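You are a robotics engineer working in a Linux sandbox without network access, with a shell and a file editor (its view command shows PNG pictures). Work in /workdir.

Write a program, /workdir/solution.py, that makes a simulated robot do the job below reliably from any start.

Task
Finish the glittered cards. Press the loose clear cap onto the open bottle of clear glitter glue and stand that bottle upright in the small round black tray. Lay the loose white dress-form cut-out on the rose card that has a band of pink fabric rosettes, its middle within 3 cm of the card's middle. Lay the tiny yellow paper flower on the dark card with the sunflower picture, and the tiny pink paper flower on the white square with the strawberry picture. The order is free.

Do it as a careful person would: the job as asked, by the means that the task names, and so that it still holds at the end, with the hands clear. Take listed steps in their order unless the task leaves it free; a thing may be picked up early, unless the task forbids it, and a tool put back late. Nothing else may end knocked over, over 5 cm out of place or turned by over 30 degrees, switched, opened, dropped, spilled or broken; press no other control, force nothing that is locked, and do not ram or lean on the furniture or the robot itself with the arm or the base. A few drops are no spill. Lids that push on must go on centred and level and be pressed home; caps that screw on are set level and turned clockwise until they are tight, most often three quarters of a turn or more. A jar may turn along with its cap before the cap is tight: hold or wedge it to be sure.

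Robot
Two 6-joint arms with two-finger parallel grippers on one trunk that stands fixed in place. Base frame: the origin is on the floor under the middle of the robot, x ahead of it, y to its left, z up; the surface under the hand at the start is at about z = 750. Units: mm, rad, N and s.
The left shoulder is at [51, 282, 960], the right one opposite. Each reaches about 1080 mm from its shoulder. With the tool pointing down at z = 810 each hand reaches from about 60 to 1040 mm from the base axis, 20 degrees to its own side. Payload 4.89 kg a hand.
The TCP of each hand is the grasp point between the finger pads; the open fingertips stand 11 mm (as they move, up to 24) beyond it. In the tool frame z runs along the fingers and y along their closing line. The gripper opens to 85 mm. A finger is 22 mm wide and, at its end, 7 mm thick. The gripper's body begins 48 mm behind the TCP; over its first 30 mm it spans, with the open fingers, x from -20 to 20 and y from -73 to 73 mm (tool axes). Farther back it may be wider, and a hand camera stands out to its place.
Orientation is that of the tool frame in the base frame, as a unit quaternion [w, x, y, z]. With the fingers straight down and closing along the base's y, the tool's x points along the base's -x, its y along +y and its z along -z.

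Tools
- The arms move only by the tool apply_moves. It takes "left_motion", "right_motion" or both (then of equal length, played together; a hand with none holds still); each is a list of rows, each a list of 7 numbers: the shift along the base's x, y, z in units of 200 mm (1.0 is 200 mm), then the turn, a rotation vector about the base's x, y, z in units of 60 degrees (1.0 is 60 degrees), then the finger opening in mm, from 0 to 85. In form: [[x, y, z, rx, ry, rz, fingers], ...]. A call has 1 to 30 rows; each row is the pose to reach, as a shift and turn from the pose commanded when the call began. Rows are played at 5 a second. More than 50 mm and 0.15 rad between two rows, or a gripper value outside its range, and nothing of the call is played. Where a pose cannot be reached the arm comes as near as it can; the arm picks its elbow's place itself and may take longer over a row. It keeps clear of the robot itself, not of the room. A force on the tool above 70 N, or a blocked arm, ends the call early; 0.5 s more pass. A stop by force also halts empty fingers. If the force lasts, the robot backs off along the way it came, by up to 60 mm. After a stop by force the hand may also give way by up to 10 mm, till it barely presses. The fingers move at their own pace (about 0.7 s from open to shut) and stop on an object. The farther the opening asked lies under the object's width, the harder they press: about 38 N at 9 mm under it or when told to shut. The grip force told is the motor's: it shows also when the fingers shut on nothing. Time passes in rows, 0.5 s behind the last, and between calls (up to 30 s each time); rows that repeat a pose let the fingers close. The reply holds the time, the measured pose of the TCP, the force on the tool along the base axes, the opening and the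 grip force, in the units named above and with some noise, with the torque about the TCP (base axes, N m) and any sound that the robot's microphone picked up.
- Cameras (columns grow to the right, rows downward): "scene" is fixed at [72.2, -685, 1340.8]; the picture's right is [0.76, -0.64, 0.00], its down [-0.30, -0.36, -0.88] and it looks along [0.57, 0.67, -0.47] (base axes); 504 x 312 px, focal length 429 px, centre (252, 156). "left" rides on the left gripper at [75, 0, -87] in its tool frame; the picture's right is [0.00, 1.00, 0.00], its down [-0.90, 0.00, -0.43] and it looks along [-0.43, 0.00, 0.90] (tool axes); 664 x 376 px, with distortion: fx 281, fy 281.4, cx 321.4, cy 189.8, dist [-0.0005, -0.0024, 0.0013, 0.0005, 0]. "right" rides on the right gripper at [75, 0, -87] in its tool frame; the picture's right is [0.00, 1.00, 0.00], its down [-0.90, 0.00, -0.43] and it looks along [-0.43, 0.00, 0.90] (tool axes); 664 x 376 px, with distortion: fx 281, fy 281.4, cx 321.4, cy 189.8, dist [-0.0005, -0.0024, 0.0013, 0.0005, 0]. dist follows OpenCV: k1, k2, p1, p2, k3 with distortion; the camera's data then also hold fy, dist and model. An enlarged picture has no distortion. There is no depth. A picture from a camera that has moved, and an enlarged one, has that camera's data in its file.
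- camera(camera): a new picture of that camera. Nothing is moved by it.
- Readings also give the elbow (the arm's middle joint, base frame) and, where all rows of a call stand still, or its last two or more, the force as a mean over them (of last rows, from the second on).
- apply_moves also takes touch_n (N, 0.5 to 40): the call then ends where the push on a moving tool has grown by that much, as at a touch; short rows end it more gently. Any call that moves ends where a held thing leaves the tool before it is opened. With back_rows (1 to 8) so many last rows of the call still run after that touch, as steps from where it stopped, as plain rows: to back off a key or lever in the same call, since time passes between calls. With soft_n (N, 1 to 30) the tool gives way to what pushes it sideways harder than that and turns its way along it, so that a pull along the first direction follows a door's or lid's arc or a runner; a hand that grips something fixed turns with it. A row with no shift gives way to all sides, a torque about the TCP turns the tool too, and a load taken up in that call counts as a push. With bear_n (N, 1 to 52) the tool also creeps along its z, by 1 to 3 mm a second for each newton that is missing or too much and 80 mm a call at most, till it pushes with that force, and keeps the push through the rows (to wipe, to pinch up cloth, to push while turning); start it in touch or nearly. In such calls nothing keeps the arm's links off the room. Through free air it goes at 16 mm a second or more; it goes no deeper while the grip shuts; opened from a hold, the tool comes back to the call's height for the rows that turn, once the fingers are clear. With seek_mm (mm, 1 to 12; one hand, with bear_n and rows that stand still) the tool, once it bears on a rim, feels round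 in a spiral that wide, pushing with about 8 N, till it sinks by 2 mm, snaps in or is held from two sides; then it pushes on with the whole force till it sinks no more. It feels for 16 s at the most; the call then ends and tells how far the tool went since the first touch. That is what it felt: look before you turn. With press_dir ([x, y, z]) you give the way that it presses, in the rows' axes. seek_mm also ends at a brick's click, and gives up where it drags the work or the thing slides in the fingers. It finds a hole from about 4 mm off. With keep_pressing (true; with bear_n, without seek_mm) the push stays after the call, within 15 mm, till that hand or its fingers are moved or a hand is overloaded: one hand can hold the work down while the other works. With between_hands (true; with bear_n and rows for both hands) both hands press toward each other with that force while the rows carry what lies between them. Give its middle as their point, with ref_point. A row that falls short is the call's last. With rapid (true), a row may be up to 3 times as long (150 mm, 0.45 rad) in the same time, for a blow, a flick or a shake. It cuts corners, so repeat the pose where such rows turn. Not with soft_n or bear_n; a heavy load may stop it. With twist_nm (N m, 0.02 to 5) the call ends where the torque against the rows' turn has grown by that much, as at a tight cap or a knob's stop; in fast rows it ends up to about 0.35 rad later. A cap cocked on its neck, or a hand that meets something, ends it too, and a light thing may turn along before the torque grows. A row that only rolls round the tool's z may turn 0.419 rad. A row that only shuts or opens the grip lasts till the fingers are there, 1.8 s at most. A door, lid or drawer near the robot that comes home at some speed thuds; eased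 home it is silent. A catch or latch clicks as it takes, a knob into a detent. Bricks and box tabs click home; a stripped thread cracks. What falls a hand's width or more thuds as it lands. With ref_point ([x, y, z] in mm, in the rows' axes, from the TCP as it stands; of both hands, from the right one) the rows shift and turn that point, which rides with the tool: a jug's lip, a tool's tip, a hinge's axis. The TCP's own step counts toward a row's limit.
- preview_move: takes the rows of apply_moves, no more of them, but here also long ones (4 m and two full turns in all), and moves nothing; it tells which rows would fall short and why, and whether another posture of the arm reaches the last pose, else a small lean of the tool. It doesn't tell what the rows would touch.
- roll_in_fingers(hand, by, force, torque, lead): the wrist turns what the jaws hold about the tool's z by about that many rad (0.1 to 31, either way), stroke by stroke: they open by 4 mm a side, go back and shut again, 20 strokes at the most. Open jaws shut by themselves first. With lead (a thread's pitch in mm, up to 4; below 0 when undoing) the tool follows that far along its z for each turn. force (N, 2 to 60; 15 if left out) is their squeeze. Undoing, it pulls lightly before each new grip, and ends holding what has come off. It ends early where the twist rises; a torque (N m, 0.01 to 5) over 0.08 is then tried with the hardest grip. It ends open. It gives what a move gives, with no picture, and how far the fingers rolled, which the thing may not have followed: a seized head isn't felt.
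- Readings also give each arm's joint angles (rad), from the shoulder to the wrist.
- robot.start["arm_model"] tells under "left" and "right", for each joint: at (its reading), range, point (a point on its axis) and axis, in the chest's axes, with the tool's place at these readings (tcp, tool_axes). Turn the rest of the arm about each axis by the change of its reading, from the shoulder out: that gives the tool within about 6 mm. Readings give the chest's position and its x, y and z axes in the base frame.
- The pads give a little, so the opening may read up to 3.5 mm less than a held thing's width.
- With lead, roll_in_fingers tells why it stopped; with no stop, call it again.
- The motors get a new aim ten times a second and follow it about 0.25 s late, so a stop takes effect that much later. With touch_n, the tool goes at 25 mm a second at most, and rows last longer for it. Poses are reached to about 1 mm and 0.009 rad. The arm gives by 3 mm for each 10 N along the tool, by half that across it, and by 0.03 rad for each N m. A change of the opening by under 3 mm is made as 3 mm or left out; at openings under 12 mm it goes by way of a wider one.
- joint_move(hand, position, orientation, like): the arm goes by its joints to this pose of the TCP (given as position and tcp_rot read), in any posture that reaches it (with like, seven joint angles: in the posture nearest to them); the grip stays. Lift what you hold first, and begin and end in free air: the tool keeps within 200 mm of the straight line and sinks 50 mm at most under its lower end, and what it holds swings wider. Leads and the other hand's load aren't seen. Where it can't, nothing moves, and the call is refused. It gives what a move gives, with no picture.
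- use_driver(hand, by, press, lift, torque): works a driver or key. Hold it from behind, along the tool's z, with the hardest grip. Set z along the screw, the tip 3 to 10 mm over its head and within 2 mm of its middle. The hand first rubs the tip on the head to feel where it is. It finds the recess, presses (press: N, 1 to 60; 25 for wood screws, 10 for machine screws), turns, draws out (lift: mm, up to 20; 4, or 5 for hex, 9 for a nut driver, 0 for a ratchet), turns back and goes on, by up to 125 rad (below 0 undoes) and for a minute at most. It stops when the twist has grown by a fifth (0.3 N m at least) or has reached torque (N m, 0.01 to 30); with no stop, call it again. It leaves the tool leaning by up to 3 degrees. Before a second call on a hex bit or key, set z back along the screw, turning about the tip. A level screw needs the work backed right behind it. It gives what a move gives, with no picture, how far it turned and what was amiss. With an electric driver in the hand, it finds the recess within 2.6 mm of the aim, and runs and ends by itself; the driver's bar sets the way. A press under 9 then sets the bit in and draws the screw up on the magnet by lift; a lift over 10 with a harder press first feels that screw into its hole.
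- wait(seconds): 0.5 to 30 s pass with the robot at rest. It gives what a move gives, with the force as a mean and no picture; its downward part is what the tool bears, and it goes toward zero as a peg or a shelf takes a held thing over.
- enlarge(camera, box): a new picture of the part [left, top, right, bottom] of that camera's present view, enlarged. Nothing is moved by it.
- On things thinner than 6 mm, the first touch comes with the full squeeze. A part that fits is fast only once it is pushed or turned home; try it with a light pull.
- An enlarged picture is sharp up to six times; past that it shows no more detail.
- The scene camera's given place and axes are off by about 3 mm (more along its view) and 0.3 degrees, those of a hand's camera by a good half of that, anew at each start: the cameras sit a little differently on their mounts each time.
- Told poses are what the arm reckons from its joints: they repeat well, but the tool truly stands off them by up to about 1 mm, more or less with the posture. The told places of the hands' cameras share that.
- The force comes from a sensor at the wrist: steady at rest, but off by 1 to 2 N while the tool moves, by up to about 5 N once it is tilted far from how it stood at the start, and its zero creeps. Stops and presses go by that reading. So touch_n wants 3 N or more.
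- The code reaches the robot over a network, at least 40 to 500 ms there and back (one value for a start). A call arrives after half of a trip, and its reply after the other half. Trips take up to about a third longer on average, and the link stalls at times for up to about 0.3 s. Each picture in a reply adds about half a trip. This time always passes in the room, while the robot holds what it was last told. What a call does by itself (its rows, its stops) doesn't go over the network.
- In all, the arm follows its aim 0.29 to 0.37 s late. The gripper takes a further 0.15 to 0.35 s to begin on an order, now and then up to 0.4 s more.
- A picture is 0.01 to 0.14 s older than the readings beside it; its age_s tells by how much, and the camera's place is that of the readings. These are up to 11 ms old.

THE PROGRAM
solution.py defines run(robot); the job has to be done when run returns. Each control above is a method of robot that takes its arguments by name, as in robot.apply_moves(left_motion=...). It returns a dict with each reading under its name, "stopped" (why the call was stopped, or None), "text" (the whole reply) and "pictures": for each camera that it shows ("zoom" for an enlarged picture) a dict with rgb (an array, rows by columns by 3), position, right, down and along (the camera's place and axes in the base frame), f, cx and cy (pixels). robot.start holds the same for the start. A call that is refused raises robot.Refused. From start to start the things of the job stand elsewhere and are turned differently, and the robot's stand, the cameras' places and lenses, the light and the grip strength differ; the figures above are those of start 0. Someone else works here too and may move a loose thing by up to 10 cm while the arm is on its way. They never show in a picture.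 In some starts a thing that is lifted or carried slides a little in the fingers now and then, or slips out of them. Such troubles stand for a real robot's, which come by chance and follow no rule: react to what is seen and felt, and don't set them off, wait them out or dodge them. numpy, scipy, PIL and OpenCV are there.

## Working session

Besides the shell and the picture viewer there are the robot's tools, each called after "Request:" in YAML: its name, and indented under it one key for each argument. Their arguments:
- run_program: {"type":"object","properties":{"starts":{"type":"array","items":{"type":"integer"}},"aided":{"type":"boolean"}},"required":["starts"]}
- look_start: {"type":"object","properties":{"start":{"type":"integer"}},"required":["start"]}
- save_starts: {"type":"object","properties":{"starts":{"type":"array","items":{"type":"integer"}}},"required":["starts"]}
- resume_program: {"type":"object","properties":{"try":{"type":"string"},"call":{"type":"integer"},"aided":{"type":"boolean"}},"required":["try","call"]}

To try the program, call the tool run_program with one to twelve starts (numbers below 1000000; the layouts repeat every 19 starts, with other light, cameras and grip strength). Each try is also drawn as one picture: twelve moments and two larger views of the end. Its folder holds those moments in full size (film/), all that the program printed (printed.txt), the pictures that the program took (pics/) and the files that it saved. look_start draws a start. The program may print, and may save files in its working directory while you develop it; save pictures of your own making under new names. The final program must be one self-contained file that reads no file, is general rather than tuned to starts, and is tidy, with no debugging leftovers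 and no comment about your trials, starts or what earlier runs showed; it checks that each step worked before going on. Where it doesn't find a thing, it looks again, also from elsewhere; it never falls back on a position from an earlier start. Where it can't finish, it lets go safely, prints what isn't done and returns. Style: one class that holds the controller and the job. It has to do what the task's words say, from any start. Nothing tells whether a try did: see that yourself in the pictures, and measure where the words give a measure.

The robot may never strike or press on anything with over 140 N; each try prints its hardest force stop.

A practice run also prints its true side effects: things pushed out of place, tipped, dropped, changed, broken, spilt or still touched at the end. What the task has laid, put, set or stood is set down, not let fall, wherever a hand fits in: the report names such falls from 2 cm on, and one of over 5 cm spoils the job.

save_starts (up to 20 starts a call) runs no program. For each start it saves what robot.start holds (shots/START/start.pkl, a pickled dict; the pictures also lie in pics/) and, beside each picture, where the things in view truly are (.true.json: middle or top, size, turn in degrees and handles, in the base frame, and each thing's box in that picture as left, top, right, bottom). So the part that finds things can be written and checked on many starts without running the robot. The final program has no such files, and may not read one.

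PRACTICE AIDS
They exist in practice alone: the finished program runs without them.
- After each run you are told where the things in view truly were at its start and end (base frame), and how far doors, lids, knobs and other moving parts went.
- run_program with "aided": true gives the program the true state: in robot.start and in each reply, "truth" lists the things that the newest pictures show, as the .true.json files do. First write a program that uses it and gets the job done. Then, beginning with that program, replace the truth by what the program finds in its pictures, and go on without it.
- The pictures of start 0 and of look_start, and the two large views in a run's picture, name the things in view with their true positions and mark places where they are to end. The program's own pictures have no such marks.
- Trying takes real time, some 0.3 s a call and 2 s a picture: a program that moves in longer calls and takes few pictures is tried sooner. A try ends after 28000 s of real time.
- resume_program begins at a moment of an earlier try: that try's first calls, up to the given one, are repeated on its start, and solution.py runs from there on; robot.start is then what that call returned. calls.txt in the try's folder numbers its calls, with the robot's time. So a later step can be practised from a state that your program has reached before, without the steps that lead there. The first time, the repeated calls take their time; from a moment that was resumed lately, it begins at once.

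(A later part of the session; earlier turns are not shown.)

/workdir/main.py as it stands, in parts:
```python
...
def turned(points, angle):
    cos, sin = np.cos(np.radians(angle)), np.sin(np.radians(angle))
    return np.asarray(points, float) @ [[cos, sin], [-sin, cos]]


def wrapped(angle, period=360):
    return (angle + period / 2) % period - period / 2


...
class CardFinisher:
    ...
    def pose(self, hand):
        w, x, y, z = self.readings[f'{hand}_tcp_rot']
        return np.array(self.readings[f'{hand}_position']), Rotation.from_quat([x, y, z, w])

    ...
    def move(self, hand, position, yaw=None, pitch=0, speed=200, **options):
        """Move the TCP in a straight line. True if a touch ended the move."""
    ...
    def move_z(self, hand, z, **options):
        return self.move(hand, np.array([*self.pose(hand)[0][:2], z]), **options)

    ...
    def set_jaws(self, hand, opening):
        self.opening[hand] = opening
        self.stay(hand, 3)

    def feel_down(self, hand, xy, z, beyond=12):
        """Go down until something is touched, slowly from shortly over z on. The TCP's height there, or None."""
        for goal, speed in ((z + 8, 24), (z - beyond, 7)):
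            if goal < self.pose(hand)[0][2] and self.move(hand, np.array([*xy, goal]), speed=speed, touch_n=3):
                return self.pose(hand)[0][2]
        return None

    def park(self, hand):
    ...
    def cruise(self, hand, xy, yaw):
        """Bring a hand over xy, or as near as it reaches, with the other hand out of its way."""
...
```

```bash
cd /workdir; sed -n 640,900p main.py; echo ------; cat exp1.txt; echo -----; cat debug.txt; cat mk.sh key.sh show.sh
```

```text
        turn = np.clip(self.aim[hand][0] + turn, -90, 90) - self.aim[hand][0]
        self.carry(hand, xy, self.aim[hand][0] + turn)
        self.set_down(hand)
        self.places[name] = dict(found, xy=xy, angle=found['angle'] + turn)

    def hand_for(self, *names):
        """The hand that best reaches all these things; the first is passed across if neither hand does."""
        points = [self.place_of(name) for name in names]
        hand = max(SIDES, key=lambda side: self.spare_reach(side, *points))
        if self.spare_reach(hand, *points) < 0:
            if len(names) == 1:
                raise RuntimeError(f'the {names[0]} is out of reach')
            hand, helper = self.hand_for(*names[1:]), self.hand_for(names[0])
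            self.shift(helper, names[0], self.free_spot(helper, names[0]))
        return hand

    def tip_up(self, hand, name):
        """Grip a lying bottle or cap with the hand leaning over its tip, swing it upright and stand it down."""
        found = self.inspect(hand, name, wrapped(self.places[name]['angle']))
        grip, yaw = GRIPS[found['form']], wrapped(found['angle'])
        lean, hang = 60, 42 if name == 'bottle' else 26.5
        length = LOOKS[name]['profile'][-1][0]
        xy = found['xy'] + turned((hang - length / 2, 0), yaw)
        floor = DESK_Z + FINGER * np.cos(np.radians(lean)) + 11 * np.sin(np.radians(lean))
        self.opening[hand] = grip['opening']
        self.move(hand, np.array([*xy, floor + 60]), yaw, lean)
        touch = self.feel_down(hand, xy, floor)
        if touch is None or touch > floor + 6:
            raise RuntimeError(f'the fingers did not get down beside the {name}')
        self.move(hand, np.array([*xy, touch + 1]))
        if not self.close_on(hand, found['form']):
            raise RuntimeError(f'the jaws missed the {name}')
        self.load[hand]['hang'] = hang
        self.move_z(hand, DESK_Z + hang + 25, speed=50)
        self.move(hand, np.array([*xy, DESK_Z + hang + 25]), yaw, lean - 90)
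        self.set_down(hand)
        self.places[name] = dict(found, form=name, xy=xy + turned((touch - DESK_Z - LOOKS[found['form']]['z'], 0), yaw))

    def stand_up(self, name):
        """Set a thing upright if it was last seen lying: bring it to a free spot, turn it there, and tip it up."""
        hand, spot = self.hand_for(name), None
        for _ in range(STEP_TRIES):
            if self.places[name]['form'] == name or self.inspect(hand, name)['form'] == name:
                return
            found = self.places[name]
            spot = self.free_spot(hand, name) if spot is None else spot
            if np.linalg.norm(spot - found['xy']) > 30 or abs(wrapped(found['angle'])) > 20:
                self.shift(hand, name, spot, angle=0)
            else:
                self.tip_up(hand, name)
        raise RuntimeError(f'the {name} would not stand')

    # ---------------------------------------------------------------- the job

    def offer_cap(self):
        """Lower the cap onto the bottle's nozzle. Gives the hand that holds it there."""
        self.snapped = self.cap_may_be_on = False
        self.stand_up('cap')
        hand = self.hand_for('cap', 'bottle')
        self.calibrate(hand, 'bottle')
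        self.pick(hand, 'cap')
        yaw = self.aim[hand][0]
        bottle = self.inspect(hand, 'bottle', yaw)
        if bottle['form'] != 'bottle' or self.spare_reach(hand, bottle['xy']) < 0:
            raise RuntimeError('the bottle is not ready for the cap')
        self.cap_may_be_on = True
        self.cruise(hand, bottle['xy'], yaw)
        seat = DESK_Z + self.ground('bottle', bottle['xy']) + CAP_SEAT + self.load[hand]['hang']
        touch = self.feel_down(hand, bottle['xy'], seat + NOZZLE - CAP_SEAT, beyond=25)
        if touch is None or touch > seat + 10:
            self.cap_may_be_on = False
            self.bias.pop(hand, None)
            raise RuntimeError('the cap missed the nozzle')
        return hand

    def regrip_cap(self):
        """Feel for a cap on the nozzle. Gives the hand that then holds it, or None."""
        hand = self.hand_for('bottle')
        self.calibrate(hand, 'bottle')
        bottle = self.inspect(hand, 'bottle')
        if bottle['form'] != 'bottle':
            raise RuntimeError('the bottle has fallen over')
        self.opening[hand] = 40
        self.cruise(hand, bottle['xy'], 0)
        z = DESK_Z + self.ground('bottle', bottle['xy']) + CAP_SEAT + 4 + FINGER
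        if not self.move(hand, np.array([*bottle['xy'], z]), speed=24, touch_n=3) and self.close_on(hand, 'cap'):
            self.places['cap'] = dict(bottle, form='cap')
            return hand
        self.release(hand, 40)
        self.move_z(hand, CRUISE_Z)
        return None

    def cap_bottle(self):
        """Press the cap home on the bottle; the snap tells that it is."""
        self.stand_up('bottle')
        hand = self.cap_may_be_on and self.regrip_cap() or self.offer_cap()
        for force in (24, 36):
            self.stay(hand, 8, bear_n=force)
            if self.snapped:
                break
        self.move_z(hand, self.pose(hand)[0][2] + 0.35 * self.readings[f'{hand}_contact_force'][2], speed=20)
        self.release(hand, 36)
        del self.places['cap']
        self.move_z(hand, CRUISE_Z + 3, speed=50)
        if not self.snapped:
            raise RuntimeError('the cap did not snap home')

    def is_in_place(self, name):
        """Look whether a thing rests on its base."""
        goal = GOALS[name]
        hand = self.hand_for(goal['base'])
        self.opening[hand] = 85
        found = self.inspect(hand, name)
        if found['form'] != name:
            raise RuntimeError(f'the {name} has fallen over')
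        return np.linalg.norm(found['xy'] - self.inspect(hand, goal['base'])['xy']) < goal['within']

    def deliver(self, name):
        """Take a thing to its base and set it down there, unless it is seen to be there."""
        goal = GOALS[name]
        self.stand_up(name)
        distance = np.linalg.norm(self.place_of(name) - self.place_of(goal['base']))
        if distance < goal['within'] and self.is_in_place(name):
            return
        hand = self.hand_for(name, goal['base'])
        base = self.inspect(hand, goal['base'])
        found = self.pick(hand, name)
        for _ in range(TRIES):
            spot = base['xy'] + turned(goal['spot'], base['angle'])
            yaw = wrapped(base['angle'], 180) if name == 'dress form' else 0
            self.carry(hand, spot, yaw)
            seen = self.measure(hand, goal['base'], base['xy'])
            if seen and np.linalg.norm(seen['xy'] - base['xy']) < 8:
                break
            base = self.inspect(hand, goal['base'])
        self.places[name] = dict(found, xy=spot, angle=yaw)
        self.set_down(hand)
        if not self.is_in_place(name):
            raise RuntimeError(f"the {name} is not seen on the {goal['base']}")

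    def put_back(self, hand):
        """Set a load down where it came from."""
        if self.load[hand]:
            name, origin = self.load[hand]['name'], self.load[hand]['origin']
            self.cruise(hand, origin, self.aim[hand][0])
            self.set_down(hand)
            self.places[name] = dict(self.places[name], xy=origin)

    def let_go(self, hand):
        """Open the jaws and rise, if the hand is down among the things."""
        if self.pose(hand)[0][2] < CRUISE_Z - 5:
            self.release(hand, max(50, self.opening[hand]))
            self.move_z(hand, CRUISE_Z, speed=60)

    def attempt(self, action, *arguments):
        """Run an action and tell whether it went through."""
        try:
            action(*arguments)
            return True
        except (RuntimeError, self.robot.Refused) as trouble:
            print(f'Setback: {trouble}.')
            return False

    def work_through(self):
        """Do the steps that are open, each until it has worked or has been tried often enough."""
        tries = dict.fromkeys(GOALS, 0)
        self.lost.clear()
        while True:
            steps = [name for name, goal in GOALS.items()
                     if name not in self.done and tries[name] < STEP_TRIES and not {name, goal['base']} & self.lost]
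            if not steps:
                return
            name = steps[0]
            tries[name] += 1
            if self.attempt(self.cap_bottle) if name == 'cap' else self.attempt(self.deliver, name):
                self.done.add(name)
                continue
            for hand in SIDES:
                self.attempt(self.put_back, hand)
                self.attempt(self.let_go, hand)

    def work(self):
        """Do the job, then go over it once more to see that everything has stayed in place."""
        self.work_through()
        self.done &= {'cap'}
        self.work_through()
        for hand in SIDES:
            self.attempt(self.park, hand)
        for name, goal in GOALS.items():
            if name not in self.done:
                print(f"Not done: the {name} is not on the {goal['base']}.")


def run(robot):
    CardFinisher(robot).work()
------

class Exp(CardFinisher):
    def true(self):
        t=[t for t in self.readings.get('truth') or [] if 'dress form' in t['name'] and t['centre'][0]<680]
        return (np.array(t[0]['centre']), t[0]['yaw']+90, t[0]['tilt']) if t else None
    def follows(self,h):
        self.set_jaws(h,36); a=self.true(); self.set_jaws(h,50); b=self.true()
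        return np.linalg.norm(a[0]-b[0])>2.5 or abs(a[1]-b[1])>6
    def work(self):
        f=open('log.txt','w'); rng=np.random.default_rng(int(self.robot.start['right_position'][2]*10)); h='left'
        self.park('right')
        c,a,_=[(np.array(t['centre']), t['yaw']+90, 0) for t in self.robot.start['truth'] if 'dress form' in t['name']][0]
        home=c[:2].copy()
        self.cruise(h,home,0)
        for i in range(N):
            along,closing,tips=CONF[i%len(CONF)]
            e=rng.uniform(-2,2,2)
            xy=c[:2]+turned((along,0),a)+e; yaw=wrapped(a,180)+rng.uniform(-2,2)
            self.opening[h]=45
            self.move(h,np.array([*xy,790]),yaw)
            self.move(h,np.array([*xy,771.6+tips+rng.uniform(-.4,.4)]),yaw,speed=60)
            self.set_jaws(h,closing)
            g=self.readings['left_finger_gap'],self.readings['left_grasp_force'],self.readings['left_contact_force'][2]
            t1=None
            try:
                self.move_z(h,790,speed=50)
                self.move(h,np.array([*(home+turned((along,0),a)+rng.uniform(-10,10,2)),790]),rng.uniform(-10,10),speed=15)
                t1=self.true()
                self.feel_down(h,self.pose(h)[0][:2],768)
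            except RuntimeError as e:
                print(i,'err',str(e)[-70:],file=f,flush=True)
            z=self.pose(h)[0][2]
            stuck=self.follows(h)
            print(i,CONF[i%len(CONF)],g,'tilt',t1 and t1[2],'z',z,'STUCK' if stuck else 'free',np.round(e,1),file=f,flush=True)
            for k in range(8):
                if not stuck: break
                trick=(i+k)%3
                if trick==0: self.stay(h,4,bear_n=8); self.move_z(h,z)
                if trick==1: self.set_jaws(h,16)
                if trick==2: self.set_jaws(h,36); self.move_z(h,z+3); self.move_z(h,z-0.5)
                stuck=self.follows(h)
                print('   trick',trick,stuck,self.true(),file=f,flush=True)
            self.move_z(h,790,speed=40)
            c,a,t=self.true()
            if t>10: print('dead',c,t,file=f,flush=True); return
def run(robot): Exp(robot).work()
-----


import traceback, time
class Debug(CardFinisher):
    def __init__(self, robot):
        self.f = open('log.txt', 'w'); self.n = 0; self.truth = {}
        super().__init__(robot)
        self.note(robot.start)
    def log(self, *a):
        print('%6.1f' % self.readings['clock'], *a, file=self.f, flush=True)
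    def note(self, r):
        out = []
        for t in r.get('truth') or []:
            c = t.get('centre', t.get('top'))
            if t['name'] in ('glitter glue bottle', 'glitter glue cap', 'paper flower', 'chipboard dress form', 'paint tray', 'sunflower card') or 'straw' in t['name'] or 'rose card' in t['name']:
                key = (t['name'], tuple(c), t.get('tilt'))
                if key not in self.truth:
                    self.truth[key] = 1; out.append('%s %s %s %s' % (t['name'][-10:], [int(v) for v in c], t.get('yaw'), t.get('tilt')))
        if out: self.log('   TRUE', '; '.join(out))
    def play(self, hand, rows, **o):
        try:
            return super().play(hand, rows, **o)
        finally:
            r = self.readings
            self.log(hand[0], len(rows), o or '', r[hand + '_position'], np.round(self.aim[hand]).tolist(), 'F', r[hand + '_contact_force'], 'gap', r[hand + '_finger_gap'], r[hand + '_grasp_force'], (r['stopped'] or '')[:70], [l for l in r['text'].split('\n') if l.startswith('heard')] or '')
            self.note(r)
    def look(self, hand, point=None, size=None):
        p = super().look(hand, point, size)
        self.n += 1; self.log('look', self.n, hand, size or '', p['gap'], p['load'])
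        return p
    def s(self, f): return f and '%s %s %.0f %.2f' % (f['form'], np.round(f['xy'], 1).tolist(), f['angle'], f['score'])
    def refine(self, *a):
        f = super().refine(*a); self.log('   refine', self.s(f)); return f
    def measure(self, hand, name, xy):
        f = super().measure(hand, name, xy); self.log('   MEASURE', name, np.round(xy).tolist(), '->', self.s(f)); return f
    def survey(self, name):
        try: super().survey(name)
        finally: self.log('SURVEY', name, [self.s(f) for f in self.places.values()])
    def calibrate(self, *a):
        super().calibrate(*a); self.log('BIAS', self.bias)
    def free_spot(self, *a):
        f = super().free_spot(*a); self.log('SPOT', f); return f
    def attempt(self, action, *a):
        def act():
            try: action(*a)
            except Exception as e:
                self.log('TROUBLE', repr(e)); raise
        return super().attempt(act)
    def deliver(self, name):
        self.log('DELIVER', name); super().deliver(name)
class Harness(Debug):
    '''practice only: provokes the mishaps named in SCEN once each'''
    def __init__(self, robot):
        super().__init__(robot)
        self.todo = set(SCEN.split(','))
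        self.rng = np.random.default_rng(int(abs(robot.start['left_position'][0]) * 10 + robot.start['right_position'][2] * 1000))
    def once(self, key):
        if key in self.todo:
            self.todo.discard(key); self.log('HARNESS', key); return True
    def measure(self, hand, name, xy):
        if name == 'bottle' and self.load[hand] and self.load[hand]['name'] == 'cap' and self.once('cap'):
            self.move(hand, self.pose(hand)[0] + [*turned((30, 0), self.rng.uniform(-90, 90)), 0])
            self.set_jaws(hand, 30)
        return super().measure(hand, name, xy)
    def carry(self, hand, xy, yaw):
        name = self.load[hand]['name']
        if name == 'bottle' and self.once('bottle'):
            p = self.pose(hand)[0]
            self.move_z(hand, p[2] + 35)
            self.move(hand, np.array([*(p[:2] + (xy - p[:2]) * self.rng.uniform(0.1, 0.45)), p[2] + 30]), self.rng.uniform(-60, 60), self.rng.choice([-30, 30]))
            self.set_jaws(hand, 50)
        if name in ('dress form', 'pink flower', 'yellow flower') and self.once(name.split()[0]):
            p = self.pose(hand)[0]
            super().carry(hand, p[:2] + (xy - p[:2]) * self.rng.uniform(0.5, 0.95), yaw)
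            self.set_jaws(hand, 50)
        super().carry(hand, xy, yaw)
    def inspect(self, hand, name, yaw=0):
        if self.once('moved ' + name):
            self.places[name]['xy'] = self.places[name]['xy'] + turned((100, 0), self.rng.uniform(0, 360))
        return super().inspect(hand, name, yaw)
    def deliver(self, name):
        if name == 'dress form' and 'short' in self.todo:
            self.done |= set(GOALS); raise SystemExit
        super().deliver(name)
def run(robot):
    try: Harness(robot).work()
    except SystemExit: pass
#!/bin/bash
# mk.sh SCEN : debug build
( cat main.py; echo; echo "SCEN = '$1'"; cat debug.txt ) > solution.py; python -m py_compile solution.py
#!/bin/bash
# key events of a debug log between times
awk -v a=$2 -v b=$3 '$1>=a && $1<=b' runs/$1/log.txt | grep "MEASURE\|TRUE.*lue \|TRUE.*dress\|SPOT\|TROUBLE\|HARNESS\|stopped\|heard\|DELIVER" | grep -v "888, \|lue bottle \[[0-9]*, -[0-9]*, 791\] -102" | sed 's/stopped in row [0-9]* ([a-z]* hand): the /STOP /; s/{.touch_n.: \([0-9]*\)}/t\1/; s/force on the tool changed.*//; s/RuntimeError//; s/r glue cap/cap/; s/lue bottle/bottle/; s/^ *//; s/   */ /g' | cut -c1-${4:-125}
#!/bin/bash
# show.sh RUN FROM TO : compact log between times
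awk -v a=$2 -v b=$3 '$1>=a && $1<=b' runs/$1/log.txt | grep -v "refine" | sed 's/stopped in row.*/STOP/; s/{.touch_n.: \([0-9]*\)}/t\1/; s/F \[[^]]*\] //' | cut -c1-${4:-150}
```

```bash
cd /workdir; sed -i 's/                if trick==1: self.set_jaws(h,16)/                if trick==1: self.set_jaws(h,closing)/' exp1.txt; (cat main.py; echo "N=16; CONF=[(-12,25,1),(-12,20,2.5),(-13,25,2.5),(-11,20,1)]"; cat exp1.txt) > solution.py; python -m py_compile solution.py; ls runs | tail -20; ./key.sh 011_start2 60 420 | head -90
```

```text
008_start23
008_start25
008_start26
008_start27
008_start30
009_start0
009_start1
009_start3
010_start3
010_start5
010_start9
011_start2
011_start4
011_start6
011_start7
012_start6
013_start0
013_start6
014_start0
014_start6
63.9 MEASURE bottle [371.0, -241.0] -> bottle [371.7, -242.4] 0 0.84
67.2 MEASURE cap [448.0, -200.0] -> cap [450.4, -200.7] 0 0.72
76.5 r 15 t3 [450.5, -200.9, 773.4] [0.0, 0.0] F [-0.2, 0.3, 1.3] gap 30.0 0.0 STOP 
79.3 TRUE cap [450, -201, 761] -90.0 5
81.0 TRUE cap [450, -201, 859] -90.0 5
82.3 TRUE cap [391, -243, 859] -90.0 5
82.3 MEASURE bottle [372.0, -242.0] -> bottle [371.9, -241.4] 0 0.89
83.4 TRUE cap [371, -243, 859] -90.0 5
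84.5 TRUE cap [371, -242, 852] -90.0 5
89.4 r 25 t3 [372.4, -241.5, 842.7] [0.0, 0.0] F [0.0, 0.5, 2.2] gap 13.6 27.9 STOP 
89.4 TRUE cap [372, -242, 827] -90.0 5
91.8 r 8 {'bear_n': 24} [372.9, -240.8, 839.5] [0.0, -0.0] F [-1.8, 0.0, 23.8] gap 13.6 27.6 ['heard: snap']
91.8 TRUE bottle [373, -241, 791] -150.0 0; cap [373, -241, 825] -90.0 0
93.1 TRUE bottle [371, -242, 791] -150.0 0; cap [372, -242, 826] -90.0 1
94.8 TRUE cap [371, -242, 826] -90.0 0
96.3 DELIVER bottle
106.2 MEASURE tray [830.0, 160.0] -> tray [830.9, 167.5] 1 0.88
110.3 MEASURE bottle [372.0, -241.0] -> bottle [369.2, -240.5] 0 0.91
118.5 TRUE bottle [371, -240, 791] -150.0 0; cap [371, -240, 826] -91.0 0
118.5 HARNESS bottle
119.4 TRUE bottle [372, -240, 826] -150.0 1; cap [371, -240, 860] -91.0 1
122.1 TRUE bottle [511, -115, 824] -106.0 30; cap [498, -126, 853] -50.0 30
124.0 l 3 [507.8, -118.1, 826.4] [41.0, -30.0] F [0.2, 0.5, -0.4] gap 50.0 0.0 ['heard: thud']
124.0 TRUE bottle [490, -132, 763] -49.0 90; cap [464, -154, 763] -49.0 90
124.0 TROUBLE ('the bottle slipped out of the fingers')
127.0 DELIVER bottle
130.1 MEASURE tray [831.0, 168.0] -> tray [830.9, 168.7] 1 0.87
133.3 MEASURE bottle [508.0, -118.0] -> lying bottle [487.6, -130.8] 222 0.84
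134.8 MEASURE bottle [488.0, -131.0] -> lying bottle [487.6, -130.6] 222 0.85
134.8 TROUBLE ('the bottle has fallen over')
134.8 DELIVER bottle
145.8 MEASURE bottle [488.0, -131.0] -> lying bottle [489.6, -132.2] 221 0.88
149.0 SPOT [ 488. -132.]
153.0 MEASURE bottle [490.0, -132.0] -> lying bottle [489.1, -132.0] 221 0.87
162.4 r 15 t3 [497.7, -124.2, 771.2] [41.0, 0.0] F [-0.8, 0.4, 1.6] gap 50.0 0.0 STOP 
165.2 TRUE bottle [489, -131, 763] -49.0 90
166.7 TRUE bottle [489, -131, 795] -47.0 91; cap [463, -154, 794] -48.0 91
169.2 TRUE bottle [488, -131, 796] 1.0 91; cap [488, -166, 795] 0.0 91
171.1 TRUE bottle [488, -131, 769] 2.0 91; cap [489, -166, 768] 0.0 91
173.0 r 21 t3 [488.4, -120.4, 777.8] [90.0, 0.0] F [-0.2, 0.3, 0.6] gap 24.8 27.1 STOP 
173.0 TRUE bottle [488, -131, 763] 2.0 91; cap [489, -166, 762] 0.0 91
174.8 TRUE bottle [488, -131, 763] 0.0 90; cap [488, -165, 763] 0.0 90
181.7 MEASURE bottle [488.0, -132.0] -> lying bottle [488.8, -132.2] 270 0.87
186.3 MEASURE bottle [489.0, -132.0] -> lying bottle [488.4, -132.4] 270 0.89
195.9 r 15 t3 [488.4, -120.3, 770.9] [-90.0, 0.0] F [-0.1, -0.7, 0.8] gap 50.0 0.0 STOP 
198.7 TRUE cap [488, -166, 763] 0.0 90
200.2 TRUE bottle [488, -132, 798] -2.0 89; cap [488, -166, 798] 0.0 89
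204.3 TRUE bottle [487, -132, 797] 89.0 89; cap [521, -132, 798] 90.0 89
204.3 TROUBLE ('the bottle slipped out of the fingers')
206.2 TRUE bottle [485, -132, 763] 89.0 90; cap [519, -132, 763] 89.0 90
208.1 DELIVER bottle
209.0 MEASURE bottle [488.0, -121.0] -> lying bottle [486.0, -132.3] -1 0.89
210.5 MEASURE bottle [486.0, -132.0] -> lying bottle [485.4, -132.5] -1 0.89
213.7 SPOT [ 484. -132.]
216.8 MEASURE bottle [485.0, -133.0] -> lying bottle [485.4, -132.1] -1 0.89
225.8 r 14 t3 [486.6, -132.3, 770.3] [-1.0, 60.0] F [1.0, -1.1, 2.1] gap 50.4 0.0 STOP 
228.8 TRUE cap [520, -133, 762] 89.0 90
230.5 TRUE bottle [485, -132, 808] 90.0 90; cap [519, -132, 807] 89.0 90
234.6 TRUE bottle [496, -132, 815] 26.0 0; cap [496, -132, 849] 85.0 0
236.1 TRUE bottle [495, -133, 798] 26.0 0; cap [495, -133, 832] 85.0 0
238.3 r 20 t3 [486.5, -132.3, 793.0] [-1.0, -30.0] F [0.1, -0.2, -0.2] gap 25.2 27.4 STOP 
238.3 TRUE bottle [496, -132, 791] 26.0 1; cap [496, -133, 826] 85.0 1
240.0 TRUE bottle [495, -132, 791] 26.0 0; cap [495, -132, 826] 85.0 0
253.8 MEASURE tray [831.0, 169.0] -> tray [830.9, 167.9] 1 0.89
257.1 MEASURE bottle [494.0, -132.0] -> bottle [493.5, -130.5] 0 0.90
265.2 TRUE bottle [495, -130, 791] 26.0 0; cap [495, -130, 826] 86.0 0
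266.7 TRUE bottle [495, -130, 826] 26.0 1; cap [495, -130, 861] 85.0 1
270.9 TRUE bottle [701, 114, 793] 31.0 17; cap [706, 123, 826] 92.0 17
273.0 TRUE bottle [808, 167, 795] 40.0 40; paint tray [845, 172, 757] -90.0 None; cap [830, 170, 821] 94.0 40; paint tray [84
273.0 MEASURE tray [831.0, 168.0] -> tray [842.9, 173.9] 4 0.57
274.5 TRUE bottle [808, 167, 840] 39.0 40; cap [830, 170, 866] 93.0 40
275.5 TRUE bottle [828, 167, 839] 39.0 40; cap [850, 170, 865] 93.0 40
275.5 MEASURE tray [831.0, 168.0] -> None
277.2 TRUE bottle [758, 167, 840] 39.0 40; cap [780, 170, 866] 93.0 40
278.7 TRUE bottle [718, 223, 839] 39.0 40; cap [740, 225, 865] 93.0 40
280.6 TRUE bottle [828, 222, 839] 36.0 39; cap [849, 224, 866] 91.0 39
280.6 MEASURE tray [831.0, 168.0] -> tray [841.7, 173.9] 1 0.79
281.8 TRUE bottle [839, 228, 840] 37.0 39; cap [860, 230, 866] 91.0 39
281.8 MEASURE tray [842.0, 174.0] -> tray [842.9, 172.7] 0 0.77
283.3 TRUE bottle [820, 173, 840] 36.0 39; cap [841, 175, 867] 91.0 39
283.3 MEASURE tray [843.0, 173.0] -> tray [841.7, 172.7] 2 0.57
287.0 TRUE bottle [814, 174, 783] 55.0 68; paint tray [817, 169, 757] -93.0 None; cap [846, 174, 796] 90.0 68; paint tray [81
291.1 l 20 t3 [843.3, 173.1, 790.4] [0.0, 0.0] F [-0.2, 0.4, 1.2] gap 18.8 15.3 STOP 
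291.1 TRUE bottle [814, 174, 770] 86.0 88; paint tray [812, 168, 757] -95.0 None; cap [848, 174, 772] 90.0 88; paint tray [81
292.8 TRUE bottle [814, 174, 770] 89.0 89; cap [848, 174, 770] 90.0 89
297.2 MEASURE bottle [843.0, 173.0] -> None
301.3 MEASURE bottle [815.0, 175.0] -> lying bottle [813.1, 174.7] 0 0.70
301.3 TROUBLE ('the bottle has fallen over')
301.3 DELIVER bottle
302.9 MEASURE bottle [813.0, 175.0] -> lying bottle [814.5, 174.7] 0 0.71
```

Request:
run_program:
  starts: [1,8,11]
  aided: true

```text
start 1: the program ran to its end; ended at 253 s after 166 calls; force stops 0; side effects: none; picture: runs/015_start1/film.png
truly, at the start (base frame, mm): glitter glue bottle middle [356.0, -245.0, 791.0], turned -5.0 degrees; paint tray top [784.0, 267.0, 757.0], turned -90.0 degrees; chipboard dress form middle [438.0, 180.0, 752.0], turned -90.0 degrees; paper flower middle [480.0, 80.0, 753.0], turned -90.0 degrees; sunflower card middle [658.0, 1.0, 751.0], turned -92.0 degrees; paper flower middle [380.0, 80.0, 753.0], turned -90.0 degrees; strawberry card topper middle [776.0, -84.0, 750.0], turned -100.0 degrees; chiffon rosette middle [508.0, -231.0, 755.0]; blush rosette middle [722.0, 340.0, 786.0]; chiffon rosette middle [516.0, -170.0, 755.0]; left trim rosette middle [661.0, 149.0, 760.0]; paper pad middle [564.0, 346.0, 752.0], turned -110.0 degrees; powder jar lid middle [728.0, 330.0, 776.0], turned -90.0 degrees; chipboard tag middle [710.0, 276.0, 756.0], turned -90.0 degrees; card kit pack middle [612.0, 371.0, 756.0], turned -110.0 degrees; chipboard ring middle [725.0, 263.0, 756.0], turned -90.0 degrees
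truly, at the end (base frame, mm): glitter glue bottle middle [356.0, -245.0, 791.0], turned -5.0 degrees; paint tray top [784.0, 267.0, 757.0], turned -90.0 degrees; chipboard dress form middle [447.0, 176.0, 752.0], turned -83.0 degrees; paper flower middle [480.0, 80.0, 753.0], turned -90.0 degrees; sunflower card middle [658.0, 1.0, 751.0], turned -92.0 degrees; strawberry card topper middle [776.0, -84.0, 750.0], turned -100.0 degrees; paper pad middle [564.0, 346.0, 752.0], turned -110.0 degrees; left trim rosette middle [661.0, 149.0, 760.0]; middle trim rosette middle [671.0, 113.0, 761.0]; card kit pack middle [612.0, 371.0, 756.0], turned -110.0 degrees; right trim rosette middle [683.0, 75.0, 762.0]; front flap middle [722.0, 134.0, 760.0], turned to -0.0 degrees (shut 0.0, open 175.0); sealed kraft envelope middle [659.0, -11.0, 750.0], turned -92.0 degrees; chipboard tag middle [710.0, 276.0, 756.0], turned -90.0 degrees; chipboard ring middle [725.0, 263.0, 756.0], turned -90.0 degrees; cream rosette middle [686.0, 373.0, 767.0]
truly, parts that move: front flap turns from 0 (shut) to 175 (open) degrees: -0 at the start, -0 to -0 on the way, -0 at the end

start 8: the program ran to its end; ended at 251 s after 163 calls; force stops 0; side effects: none; picture: runs/015_start8/film.png
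truly, at the start (base frame, mm): glitter glue bottle middle [312.0, -228.0, 791.0], turned -91.0 degrees; paint tray top [834.0, 217.0, 757.0], turned -90.0 degrees; chipboard dress form middle [488.0, 130.0, 752.0], turned -90.0 degrees; rose card middle [775.0, 78.0, 758.0], turned -74.0 degrees; paper flower middle [530.0, 30.0, 753.0], turned -90.0 degrees; sunflower card middle [708.0, -49.0, 751.0], turned -92.0 degrees; paper flower middle [430.0, 30.0, 753.0], turned -90.0 degrees; strawberry card topper middle [826.0, -134.0, 750.0], turned -100.0 degrees; old card front middle [655.0, -365.0, 750.0], turned -94.0 degrees; glitter glue cap middle [850.0, -335.0, 826.0], turned -102.0 degrees; glitter glue cap middle [838.0, -275.0, 826.0], turned -102.0 degrees; chiffon rosette middle [558.0, -281.0, 755.0]; coloured pencil middle [728.0, -271.0, 753.0], turned -168.0 degrees; card blank middle [720.0, -485.0, 750.0], turned -87.0 degrees; chiffon rosette middle [566.0, -220.0, 755.0]; glitter glue bottle middle [850.0, -335.0, 791.0], turned -102.0 degrees
truly, at the end (base frame, mm): glitter glue bottle middle [312.0, -228.0, 791.0], turned -91.0 degrees; paint tray top [834.0, 217.0, 757.0], turned -90.0 degrees; chipboard dress form middle [490.0, 137.0, 752.0], turned -78.0 degrees; paper flower middle [530.0, 30.0, 753.0], turned -90.0 degrees; sunflower card middle [708.0, -49.0, 751.0], turned -92.0 degrees; paper flower middle [430.0, 30.0, 753.0], turned -90.0 degrees; strawberry card topper middle [826.0, -134.0, 750.0], turned -100.0 degrees; paper pad middle [614.0, 296.0, 752.0], turned -110.0 degrees; left trim rosette middle [711.0, 99.0, 760.0]; middle trim rosette middle [721.0, 63.0, 761.0]; card kit pack middle [662.0, 321.0, 756.0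], turned -110.0 degrees; right trim rosette middle [733.0, 25.0, 762.0]; glitter glue cap middle [450.0, -150.0, 760.0], turned -90.0 degrees; chipboard tag middle [760.0, 226.0, 756.0], turned -90.0 degrees; front flap middle [772.0, 84.0, 760.0], turned to -0.0 degrees (shut 0.0, open 175.0); sealed kraft envelope middle [709.0, -61.0, 750.0], turned -92.0 degrees
truly, parts that move: front flap turns from 0 (shut) to 175 (open) degrees: -0 at the start, -0 to -0 on the way, -0 at the end

start 11: the program ran to its end; ended at 253 s after 156 calls; force stops 0; side effects: dress form is still touched; picture: runs/015_start11/film.png
truly, at the start (base frame, mm): glitter glue bottle middle [349.0, -202.0, 791.0], turned 176.0 degrees; paint tray top [784.0, 267.0, 757.0], turned -90.0 degrees; chipboard dress form middle [438.0, 180.0, 752.0], turned -90.0 degrees; rose card middle [726.0, 128.0, 758.0], turned -74.0 degrees; paper flower middle [480.0, 80.0, 753.0], turned -90.0 degrees; sunflower card middle [658.0, 1.0, 751.0], turned -92.0 degrees; paper flower middle [380.0, 80.0, 753.0], turned -90.0 degrees; strawberry card topper middle [776.0, -84.0, 750.0], turned -100.0 degrees; glitter glue cap middle [788.0, -225.0, 826.0], turned -102.0 degrees; glitter glue cap middle [800.0, -285.0, 826.0], turned -102.0 degrees; old card front middle [605.0, -315.0, 750.0], turned -94.0 degrees; coloured pencil middle [678.0, -221.0, 753.0], turned -168.0 degrees; chiffon rosette middle [508.0, -231.0, 755.0]; chiffon rosette middle [516.0, -170.0, 755.0]; glitter glue bottle middle [788.0, -225.0, 791.0], turned -102.0 degrees; glitter glue bottle middle [800.0, -285.0, 791.0], turned -102.0 degrees
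truly, at the end (base frame, mm): glitter glue bottle middle [349.0, -202.0, 791.0], turned 176.0 degrees; paint tray top [784.0, 267.0, 757.0], turned -90.0 degrees; chipboard dress form middle [437.0, 160.0, 759.0], turned -95.0 degrees; paper flower middle [480.0, 80.0, 753.0], turned -90.0 degrees; sunflower card middle [658.0, 1.0, 751.0], turned -92.0 degrees; strawberry card topper middle [776.0, -84.0, 750.0], turned -100.0 degrees; paper pad middle [564.0, 346.0, 752.0], turned -110.0 degrees; left trim rosette middle [661.0, 149.0, 760.0]; middle trim rosette middle [671.0, 113.0, 761.0]; card kit pack middle [612.0, 371.0, 756.0], turned -110.0 degrees; right trim rosette middle [683.0, 75.0, 762.0]; front flap middle [722.0, 134.0, 760.0], turned to -0.0 degrees (shut 0.0, open 175.0); sealed kraft envelope middle [659.0, -11.0, 750.0], turned -92.0 degrees; chipboard tag middle [710.0, 276.0, 756.0], turned -90.0 degrees; chipboard ring middle [725.0, 263.0, 756.0], turned -90.0 degrees; cream rosette middle [686.0, 373.0, 767.0]
truly, parts that move: front flap turns from 0 (shut) to 175 (open) degrees: -0 at the start, -0 to -0 on the way, -0 at the end
```

```bash
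cd /workdir; for s in 1 8 11; do echo == $s; cut -c1-150 runs/015_start$s/log.txt | sed 's/np.float64//g'; done
```

```text
== 1
0 (-12, 25, 1) (29.2, 19.1, 0.1) tilt 0 z 773.6 free [ 1.  -1.4]
1 (-12, 20, 2.5) (29.2, 40.4, 0.2) tilt 0 z 774.3 free [ 1.9 -0.7]
2 (-13, 25, 2.5) (29.2, 19.2, 0.1) tilt 0 z 774.4 free [1.  0.9]
3 (-11, 20, 1) (29.2, 34.2, 2.2) tilt 1 z 773.7 free [0.7 1.1]
4 (-12, 25, 1) (29.2, 20.0, 4.5) tilt 2 z 773.4 free [-1.2  0.8]
5 (-12, 20, 2.5) (29.2, 41.3, -0.2) tilt 1 z 773.8 free [ 1.4 -1.4]
6 (-13, 25, 2.5) (29.2, 18.8, 0.3) tilt 2 z 774.0 free [-0.6 -0.7]
7 (-11, 20, 1) (29.2, 41.9, 2.9) tilt 1 z 773.8 STUCK [ 1.5 -1.8]
   trick 1 False (array([438., 174., 752.]), 7.0, 0)
8 (-12, 25, 1) (29.2, 19.2, 5.1) tilt 1 z 773.5 free [-0.8  1.4]
9 (-12, 20, 2.5) (29.2, 40.8, 0.5) tilt 1 z 774.8 free [-1.3  0.6]
10 (-13, 25, 2.5) (28.8, 21.4, -0.1) tilt 12 z 773.7 free [ 0.2 -1.5]
11 (-11, 20, 1) (29.2, 40.6, 3.1) tilt 0 z 773.7 free [0.2 1. ]
12 (-12, 25, 1) (29.2, 20.4, 3.2) tilt 1 z 773.4 free [ 1.4 -1.2]
13 (-12, 20, 2.5) (29.2, 41.2, 0.4) tilt 1 z 774.1 free [ 0.1 -1.5]
14 (-13, 25, 2.5) (29.2, 20.1, 0.5) tilt 2 z 774.3 free [ 0.1 -1.9]
15 (-11, 20, 1) (29.2, 41.0, 3.4) tilt 0 z 773.6 free [1.1 0.5]
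== 8
0 (-12, 25, 1) (29.2, 20.3, 5.4) tilt 1 z 773.7 free [1.1 0.3]
1 (-12, 20, 2.5) (29.2, 34.1, 0.3) tilt 1 z 773.9 free [-1.5  1.3]
2 (-13, 25, 2.5) (29.2, 19.9, -0.1) tilt 2 z 774.1 free [1.8 0.1]
3 (-11, 20, 1) (29.2, 34.0, 2.7) tilt 1 z 773.8 free [-1.   0.4]
4 (-12, 25, 1) (29.2, 20.3, 3.0) tilt 0 z 774.2 free [-1.  -0.6]
5 (-12, 20, 2.5) (29.2, 35.1, 0.0) tilt 1 z 774.0 free [0.  0.7]
6 (-13, 25, 2.5) (29.2, 20.1, 0.0) tilt 1 z 774.1 free [ 0.4 -0.4]
7 (-11, 20, 1) (29.2, 34.0, 2.7) tilt 1 z 774.0 free [-0.1 -1.4]
8 (-12, 25, 1) (29.2, 20.4, 5.5) tilt 2 z 774.0 free [-0.7 -1.9]
9 (-12, 20, 2.5) (29.2, 34.1, -0.2) tilt 1 z 774.1 free [ 0.5 -0.2]
10 (-13, 25, 2.5) (29.2, 19.8, 0.4) tilt 0 z 774.6 free [0.5 1.7]
11 (-11, 20, 1) (29.2, 28.7, 0.5) tilt 0 z 774.2 free [1.  0.7]
12 (-12, 25, 1) (29.2, 19.6, 2.7) tilt 0 z 773.9 free [1.5 0.2]
13 (-12, 20, 2.5) (29.2, 33.7, 0.1) tilt 0 z 774.6 free [ 0.5 -0.1]
14 (-13, 25, 2.5) (29.2, 19.8, -0.4) tilt 1 z 774.9 free [0.7 0.5]
15 (-11, 20, 1) (29.2, 28.7, 2.8) tilt 0 z 773.9 free [ 1.6 -2. ]
== 11
0 (-12, 25, 1) (29.2, 19.2, 3.3) tilt 0 z 773.5 free [1.2 0.1]
1 (-12, 20, 2.5) (29.2, 35.7, 0.0) tilt 3 z 774.2 free [-1.3 -1. ]
2 (-13, 25, 2.5) (29.2, 19.5, 0.7) tilt 1 z 774.9 free [-1.3 -0.2]
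3 (-11, 20, 1) (29.2, 34.2, 3.5) tilt 0 z 773.8 free [0.2 0.9]
4 (-12, 25, 1) (29.2, 19.1, 5.8) tilt 1 z 773.6 free [-0.   0.8]
5 (-12, 20, 2.5) (29.2, 36.1, 0.7) tilt 1 z 774.4 free [1.1 1.4]
6 (-13, 25, 2.5) (29.2, 19.4, 0.1) tilt 1 z 773.6 free [ 0.9 -1.9]
7 (-11, 20, 1) (29.2, 40.4, 2.9) tilt 1 z 774.0 free [ 0.8 -1. ]
8 (-12, 25, 1) (29.2, 19.8, 5.1) tilt 1 z 773.8 free [-0.7  0.8]
9 (-12, 20, 2.5) (29.2, 31.4, 0.3) tilt 1 z 774.8 free [-1.2  1.2]
10 (-13, 25, 2.5) (29.2, 18.8, 0.1) tilt 2 z 774.7 free [-0.1 -0.1]
11 (-11, 20, 1) (29.2, 32.5, 1.6) tilt 3 z 773.7 STUCK [-0.2 -1.7]
   trick 2 True (array([438., 163., 753.]), -6.0, 8)
   trick 0 True (array([438., 163., 753.]), -6.0, 8)
   trick 1 True (array([438., 163., 753.]), -6.0, 8)
   trick 2 True (array([438., 163., 753.]), -6.0, 11)
   trick 0 True (array([438., 163., 753.]), -6.0, 8)
   trick 1 True (array([438., 164., 753.]), -6.0, 8)
   trick 2 True (array([438., 163., 753.]), -6.0, 8)
   trick 0 True (array([438., 164., 753.]), -6.0, 8)
dead [437. 160. 759.] 42
```

```bash
cd /workdir; grep -h "gap 1[5-9]\.[0-9] [0-9][0-9]\|gap 2[0-2]\.[0-9] [0-9][0-9]" runs/00[5-9]*/log.txt runs/01[01]*/log.txt | sed 's/.*gap \([0-9.]*\) .*/\1/' | sort -n | uniq -c | tr '\n' ' '
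cat > exp1.txt <<'EOF'

class Exp(CardFinisher):
    def true(self):
        t=[t for t in self.readings.get('truth') or [] if self.what in t['name'] and np.linalg.norm(np.array(t['centre'][:2])-self.home)<50]
        return (np.array(t[0]['centre']), t[0]['yaw']+90, t[0]['tilt']) if t else None
    def follows(self,h,g):
        self.set_jaws(h,g+7); a=self.true(); self.set_jaws(h,g+21); b=self.true()
        return np.linalg.norm(a[0]-b[0])>2.5 or abs(a[1]-b[1])>6
    def work(self):
        f=open('log.txt','w'); rng=np.random.default_rng(int(self.robot.start['right_position'][2]*10)); h='left'
        self.park('right')
        for self.what,opening,N,CONF in JOBS:
            c,a,_=[(np.array(t['centre']), t['yaw']+90, 0) for t in self.robot.start['truth'] if self.what in t['name']][0]
            home=self.home=c[:2].copy()
            self.opening[h]=60
            self.cruise(h,home,0)
            for i in range(N):
                along,closing,tips=CONF[i%len(CONF)]
                e=rng.uniform(-2,2,2)
                xy=c[:2]+turned((along,0),a)+e; yaw=wrapped(a,180)+rng.uniform(-2,2) if along else rng.uniform(-36,36)
                self.opening[h]=opening
                self.move(h,np.array([*xy,790]),yaw)
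                self.move(h,np.array([*xy,771.6+tips+rng.uniform(-.4,.4)]),yaw,speed=60)
                self.set_jaws(h,closing)
                g=self.readings['left_finger_gap'],self.readings['left_grasp_force'],self.readings['left_contact_force'][2]
                t1=None
                try:
                    self.move_z(h,790,speed=50)
                    self.move(h,np.array([*(home+turned((along,0),a)+rng.uniform(-10,10,2)),790]),rng.uniform(-10,10),speed=40)
                    t1=self.true()
                    self.feel_down(h,self.pose(h)[0][:2],768)
                except RuntimeError as e:
                    print(i,'err',str(e)[-70:],file=f,flush=True)
                z=self.pose(h)[0][2]
                stuck=self.follows(h,g[0])
                print(self.what,CONF[i%len(CONF)],g,'tilt',t1 and t1[2],'z',z,'STUCK' if stuck else 'free',np.round(e,1),file=f,flush=True)
                for k in range(4):
                    if not stuck: break
                    self.set_jaws(h,closing)
                    stuck=self.follows(h,g[0])
                    print('   trick',stuck,self.true(),file=f,flush=True)
                self.move_z(h,790,speed=40)
                c,a,t=self.true()
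                if t>10: print('dead',c,t,file=f,flush=True); break
def run(robot): Exp(robot).work()
EOF
(cat main.py; echo "JOBS=[('dress form',45,24,[(-12,25,2.2)]),('paper flower',36,24,[(0,10,1),(0,14,2)])]"; cat exp1.txt) > solution.py; python -m py_compile solution.py
```

```text
      1 17.6       2 18.8       3 18.9      10 19.1      15 19.2       5 19.3       5 19.4      37 19.5      52 19.6      18 19.7       1 20.4 
```

Request:
run_program:
  starts: [12,14,15]
  aided: true

```text
start 12: the program crashed; ended at 349 s after 226 calls; force stops 0; side effects: dress form is still touched; picture: runs/016_start12/film.png
truly, at the start (base frame, mm): glitter glue bottle middle [404.0, -261.0, 791.0], turned 107.0 degrees; paint tray top [784.0, 267.0, 757.0], turned -90.0 degrees; chipboard dress form middle [438.0, 180.0, 752.0], turned -90.0 degrees; paper flower middle [480.0, 80.0, 753.0], turned -90.0 degrees; sunflower card middle [658.0, 1.0, 751.0], turned -92.0 degrees; paper flower middle [380.0, 80.0, 753.0], turned -90.0 degrees; strawberry card topper middle [776.0, -84.0, 750.0], turned -100.0 degrees; chiffon rosette middle [508.0, -231.0, 755.0]; chiffon rosette middle [516.0, -170.0, 755.0]; old card front middle [605.0, -315.0, 750.0], turned -94.0 degrees; glitter glue cap middle [400.0, -100.0, 760.0], turned -90.0 degrees; coloured pencil middle [678.0, -221.0, 753.0], turned -168.0 degrees; glitter glue cap middle [788.0, -225.0, 826.0], turned -102.0 degrees; paper pad middle [564.0, 346.0, 752.0], turned -110.0 degrees; glitter glue cap middle [800.0, -285.0, 826.0], turned -102.0 degrees; card kit pack middle [612.0, 371.0, 756.0], turned -110.0 degrees
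truly, at the end (base frame, mm): glitter glue bottle middle [404.0, -261.0, 791.0], turned 107.0 degrees; paint tray top [784.0, 267.0, 757.0], turned -90.0 degrees; chipboard dress form middle [444.0, 177.0, 752.0], turned -94.0 degrees; paper flower middle [480.0, 80.0, 753.0], turned -90.0 degrees; sunflower card middle [658.0, 1.0, 751.0], turned -92.0 degrees; paper flower middle [380.0, 80.0, 753.0], turned -90.0 degrees; strawberry card topper middle [776.0, -84.0, 750.0], turned -100.0 degrees; paper pad middle [564.0, 346.0, 752.0], turned -110.0 degrees; left trim rosette middle [661.0, 149.0, 760.0]; middle trim rosette middle [671.0, 113.0, 761.0]; card kit pack middle [612.0, 371.0, 756.0], turned -110.0 degrees; right trim rosette middle [683.0, 75.0, 762.0]; glitter glue cap middle [400.0, -100.0, 760.0], turned -90.0 degrees; chipboard tag middle [710.0, 276.0, 756.0], turned -90.0 degrees; front flap middle [722.0, 134.0, 760.0], turned to -0.0 degrees (shut 0.0, open 175.0); sealed kraft envelope middle [659.0, -11.0, 750.0], turned -92.0 degrees
truly, parts that move: front flap turns from 0 (shut) to 175 (open) degrees: -0 at the start, -0 to -0 on the way, -0 at the end
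Traceback (most recent call last):
  File "solution.py", line 880, in run
    def run(robot): Exp(robot).work()
                    ~~~~~~~~~~~~~~~^^
  File "solution.py", line 859, in work
    self.set_jaws(h,closing)
    ~~~~~~~~~~~~~^^^^^^^^^^^
  File "solution.py", line 208, in set_jaws
    self.stay(hand, 3)
    ~~~~~~~~~^^^^^^^^^
  File "solution.py", line 204, in stay
    self.play(hand, [(np.zeros(3), np.zeros(3))] * rows, **options)
    ~~~~~~~~~^^^^^^^^^^^^^^^^^^^^^^^^^^^^^^^^^^^^^^^^^^^^^^^^^^^^^^
  File "solution.py", line 173, in play
    raise RuntimeError(f'the {hand} hand was stopped: {stopped}')
RuntimeError: the left hand was stopped: stopped in row 2 (left hand): the held thing left the tool; the commanded pose is now the measured one

start 14: the program crashed; ended at 128 s after 89 calls; force stops 0; side effects: none; picture: runs/016_start14/film.png
truly, at the start (base frame, mm): glitter glue bottle middle [418.0, -105.0, 791.0], turned -77.0 degrees; paint tray top [834.0, 217.0, 757.0], turned -90.0 degrees; chipboard dress form middle [488.0, 130.0, 752.0], turned -90.0 degrees; rose card middle [775.0, 78.0, 758.0], turned -74.0 degrees; paper flower middle [530.0, 30.0, 753.0], turned -90.0 degrees; sunflower card middle [708.0, -49.0, 751.0], turned -92.0 degrees; paper flower middle [430.0, 30.0, 753.0], turned -90.0 degrees; strawberry card topper middle [826.0, -134.0, 750.0], turned -100.0 degrees; glitter glue cap middle [850.0, -335.0, 826.0], turned -102.0 degrees; glitter glue cap middle [838.0, -275.0, 826.0], turned -102.0 degrees; old card front middle [655.0, -365.0, 750.0], turned -94.0 degrees; coloured pencil middle [728.0, -271.0, 753.0], turned -168.0 degrees; glitter glue bottle middle [850.0, -335.0, 791.0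], turned -102.0 degrees; glitter glue bottle middle [838.0, -275.0, 791.0], turned -102.0 degrees; card blank middle [720.0, -485.0, 750.0], turned -87.0 degrees; chiffon rosette middle [558.0, -281.0, 755.0]
truly, at the end (base frame, mm): glitter glue bottle middle [418.0, -105.0, 791.0], turned -77.0 degrees; paint tray top [834.0, 217.0, 757.0], turned -90.0 degrees; chipboard dress form middle [499.0, 129.0, 752.0], turned -95.0 degrees; paper flower middle [530.0, 30.0, 753.0], turned -90.0 degrees; sunflower card middle [708.0, -49.0, 751.0], turned -92.0 degrees; paper flower middle [430.0, 30.0, 753.0], turned -90.0 degrees; strawberry card topper middle [826.0, -134.0, 750.0], turned -100.0 degrees; paper pad middle [614.0, 296.0, 752.0], turned -110.0 degrees; left trim rosette middle [711.0, 99.0, 760.0]; middle trim rosette middle [721.0, 63.0, 761.0]; card kit pack middle [662.0, 321.0, 756.0], turned -110.0 degrees; right trim rosette middle [733.0, 25.0, 762.0]; glitter glue cap middle [450.0, -150.0, 760.0], turned -90.0 degrees; front flap middle [772.0, 84.0, 760.0], turned to -0.0 degrees (shut 0.0, open 175.0); sealed kraft envelope middle [709.0, -61.0, 750.0], turned -92.0 degrees; chipboard tag middle [760.0, 226.0, 756.0], turned -90.0 degrees
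truly, parts that move: front flap turns from 0 (shut) to 175 (open) degrees: -0 at the start, -0 to -0 on the way, -0 at the end
Traceback (most recent call last):
  File "solution.py", line 880, in run
    def run(robot): Exp(robot).work()
                    ~~~~~~~~~~~~~~~^^
  File "solution.py", line 871, in work
    print(self.what,CONF[i%len(CONF)],g,'tilt',t1 and t1[2],'z',z,'STUCK' if stuck else 'free',np.round(e,1),file=f,flush=True)
                                                                                                        ^
UnboundLocalError: cannot access local variable 'e' where it is not associated with a value

start 15: the program crashed; ended at 37 s after 21 calls; force stops 0; side effects: none; picture: runs/016_start15/film.png
truly, at the start (base frame, mm): glitter glue bottle middle [402.0, -334.0, 791.0], turned 174.0 degrees; paint tray top [834.0, 117.0, 757.0], turned -90.0 degrees; chipboard dress form middle [488.0, 30.0, 752.0], turned -90.0 degrees; paper flower middle [530.0, -70.0, 753.0], turned -90.0 degrees; sunflower card middle [708.0, -149.0, 751.0], turned -92.0 degrees; paper flower middle [430.0, -70.0, 753.0], turned -90.0 degrees; strawberry card topper middle [826.0, -234.0, 750.0], turned -100.0 degrees; left trim rosette middle [711.0, -1.0, 760.0]; paper pad middle [614.0, 196.0, 752.0], turned -109.0 degrees; middle trim rosette middle [721.0, -37.0, 761.0]; card kit pack middle [662.0, 221.0, 756.0], turned -109.0 degrees; right trim rosette middle [733.0, -74.0, 762.0]; chipboard tag middle [760.0, 127.0, 756.0], turned -90.0 degrees; front flap middle [772.0, -16.0, 760.0], turned to -0.0 degrees (shut 0.0, open 175.0); blush rosette middle [772.0, 190.0, 786.0]; chipboard ring middle [775.0, 113.0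, 756.0], turned -90.0 degrees
truly, at the end (base frame, mm): glitter glue bottle middle [402.0, -334.0, 791.0], turned 174.0 degrees; paint tray top [834.0, 117.0, 757.0], turned -90.0 degrees; chipboard dress form middle [483.0, 35.0, 752.0], turned -93.0 degrees; paper flower middle [530.0, -70.0, 753.0], turned -90.0 degrees; sunflower card middle [708.0, -149.0, 751.0], turned -92.0 degrees; paper flower middle [430.0, -70.0, 753.0], turned -90.0 degrees; strawberry card topper middle [826.0, -234.0, 750.0], turned -100.0 degrees; paper pad middle [614.0, 196.0, 752.0], turned -109.0 degrees; left trim rosette middle [711.0, -1.0, 760.0]; middle trim rosette middle [721.0, -37.0, 761.0]; card kit pack middle [662.0, 221.0, 756.0], turned -109.0 degrees; right trim rosette middle [733.0, -74.0, 762.0]; glitter glue cap middle [450.0, -250.0, 760.0], turned -90.0 degrees; chipboard tag middle [760.0, 127.0, 756.0], turned -90.0 degrees; front flap middle [772.0, -16.0, 760.0], turned to -0.0 degrees (shut 0.0, open 175.0); sealed kraft envelope middle [709.0, -161.0, 750.0], turned -92.0 degrees
truly, parts that move: front flap turns from 0 (shut) to 175 (open) degrees: -0 at the start, -0 to -0 on the way, -0 at the end
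Traceback (most recent call last):
  File "solution.py", line 880, in run
    def run(robot): Exp(robot).work()
                    ~~~~~~~~~~~~~~~^^
  File "solution.py", line 871, in work
    print(self.what,CONF[i%len(CONF)],g,'tilt',t1 and t1[2],'z',z,'STUCK' if stuck else 'free',np.round(e,1),file=f,flush=True)
                                                                                                        ^
UnboundLocalError: cannot access local variable 'e' where it is not associated with a value
```

```bash
cd /workdir; for s in 12 14 15; do echo == $s; cut -c1-150 runs/016_start$s/log.txt | sed 's/np.float64//g' | grep -v "tilt [012] z.*free"; grep -c free runs/016_start$s/log.txt; done; tail -5 runs/016_start12/calls.txt | cut -c1-250
```

```text
== 12
22
== 14
dress form (-12, 25, 2.2) (29.3, 18.0, 0.3) tilt 4 z 774.0 free [ 0.5 -1.7]
8 err e held thing left the tool; the commanded pose is now the measured one
8
== 15
1 err e held thing left the tool; the commanded pose is now the measured one
1
222 342.5 s apply_moves
223 343.9 s apply_moves
224 345.6 s apply_moves
225 346.9 s apply_moves
226 348.6 s apply_moves
```

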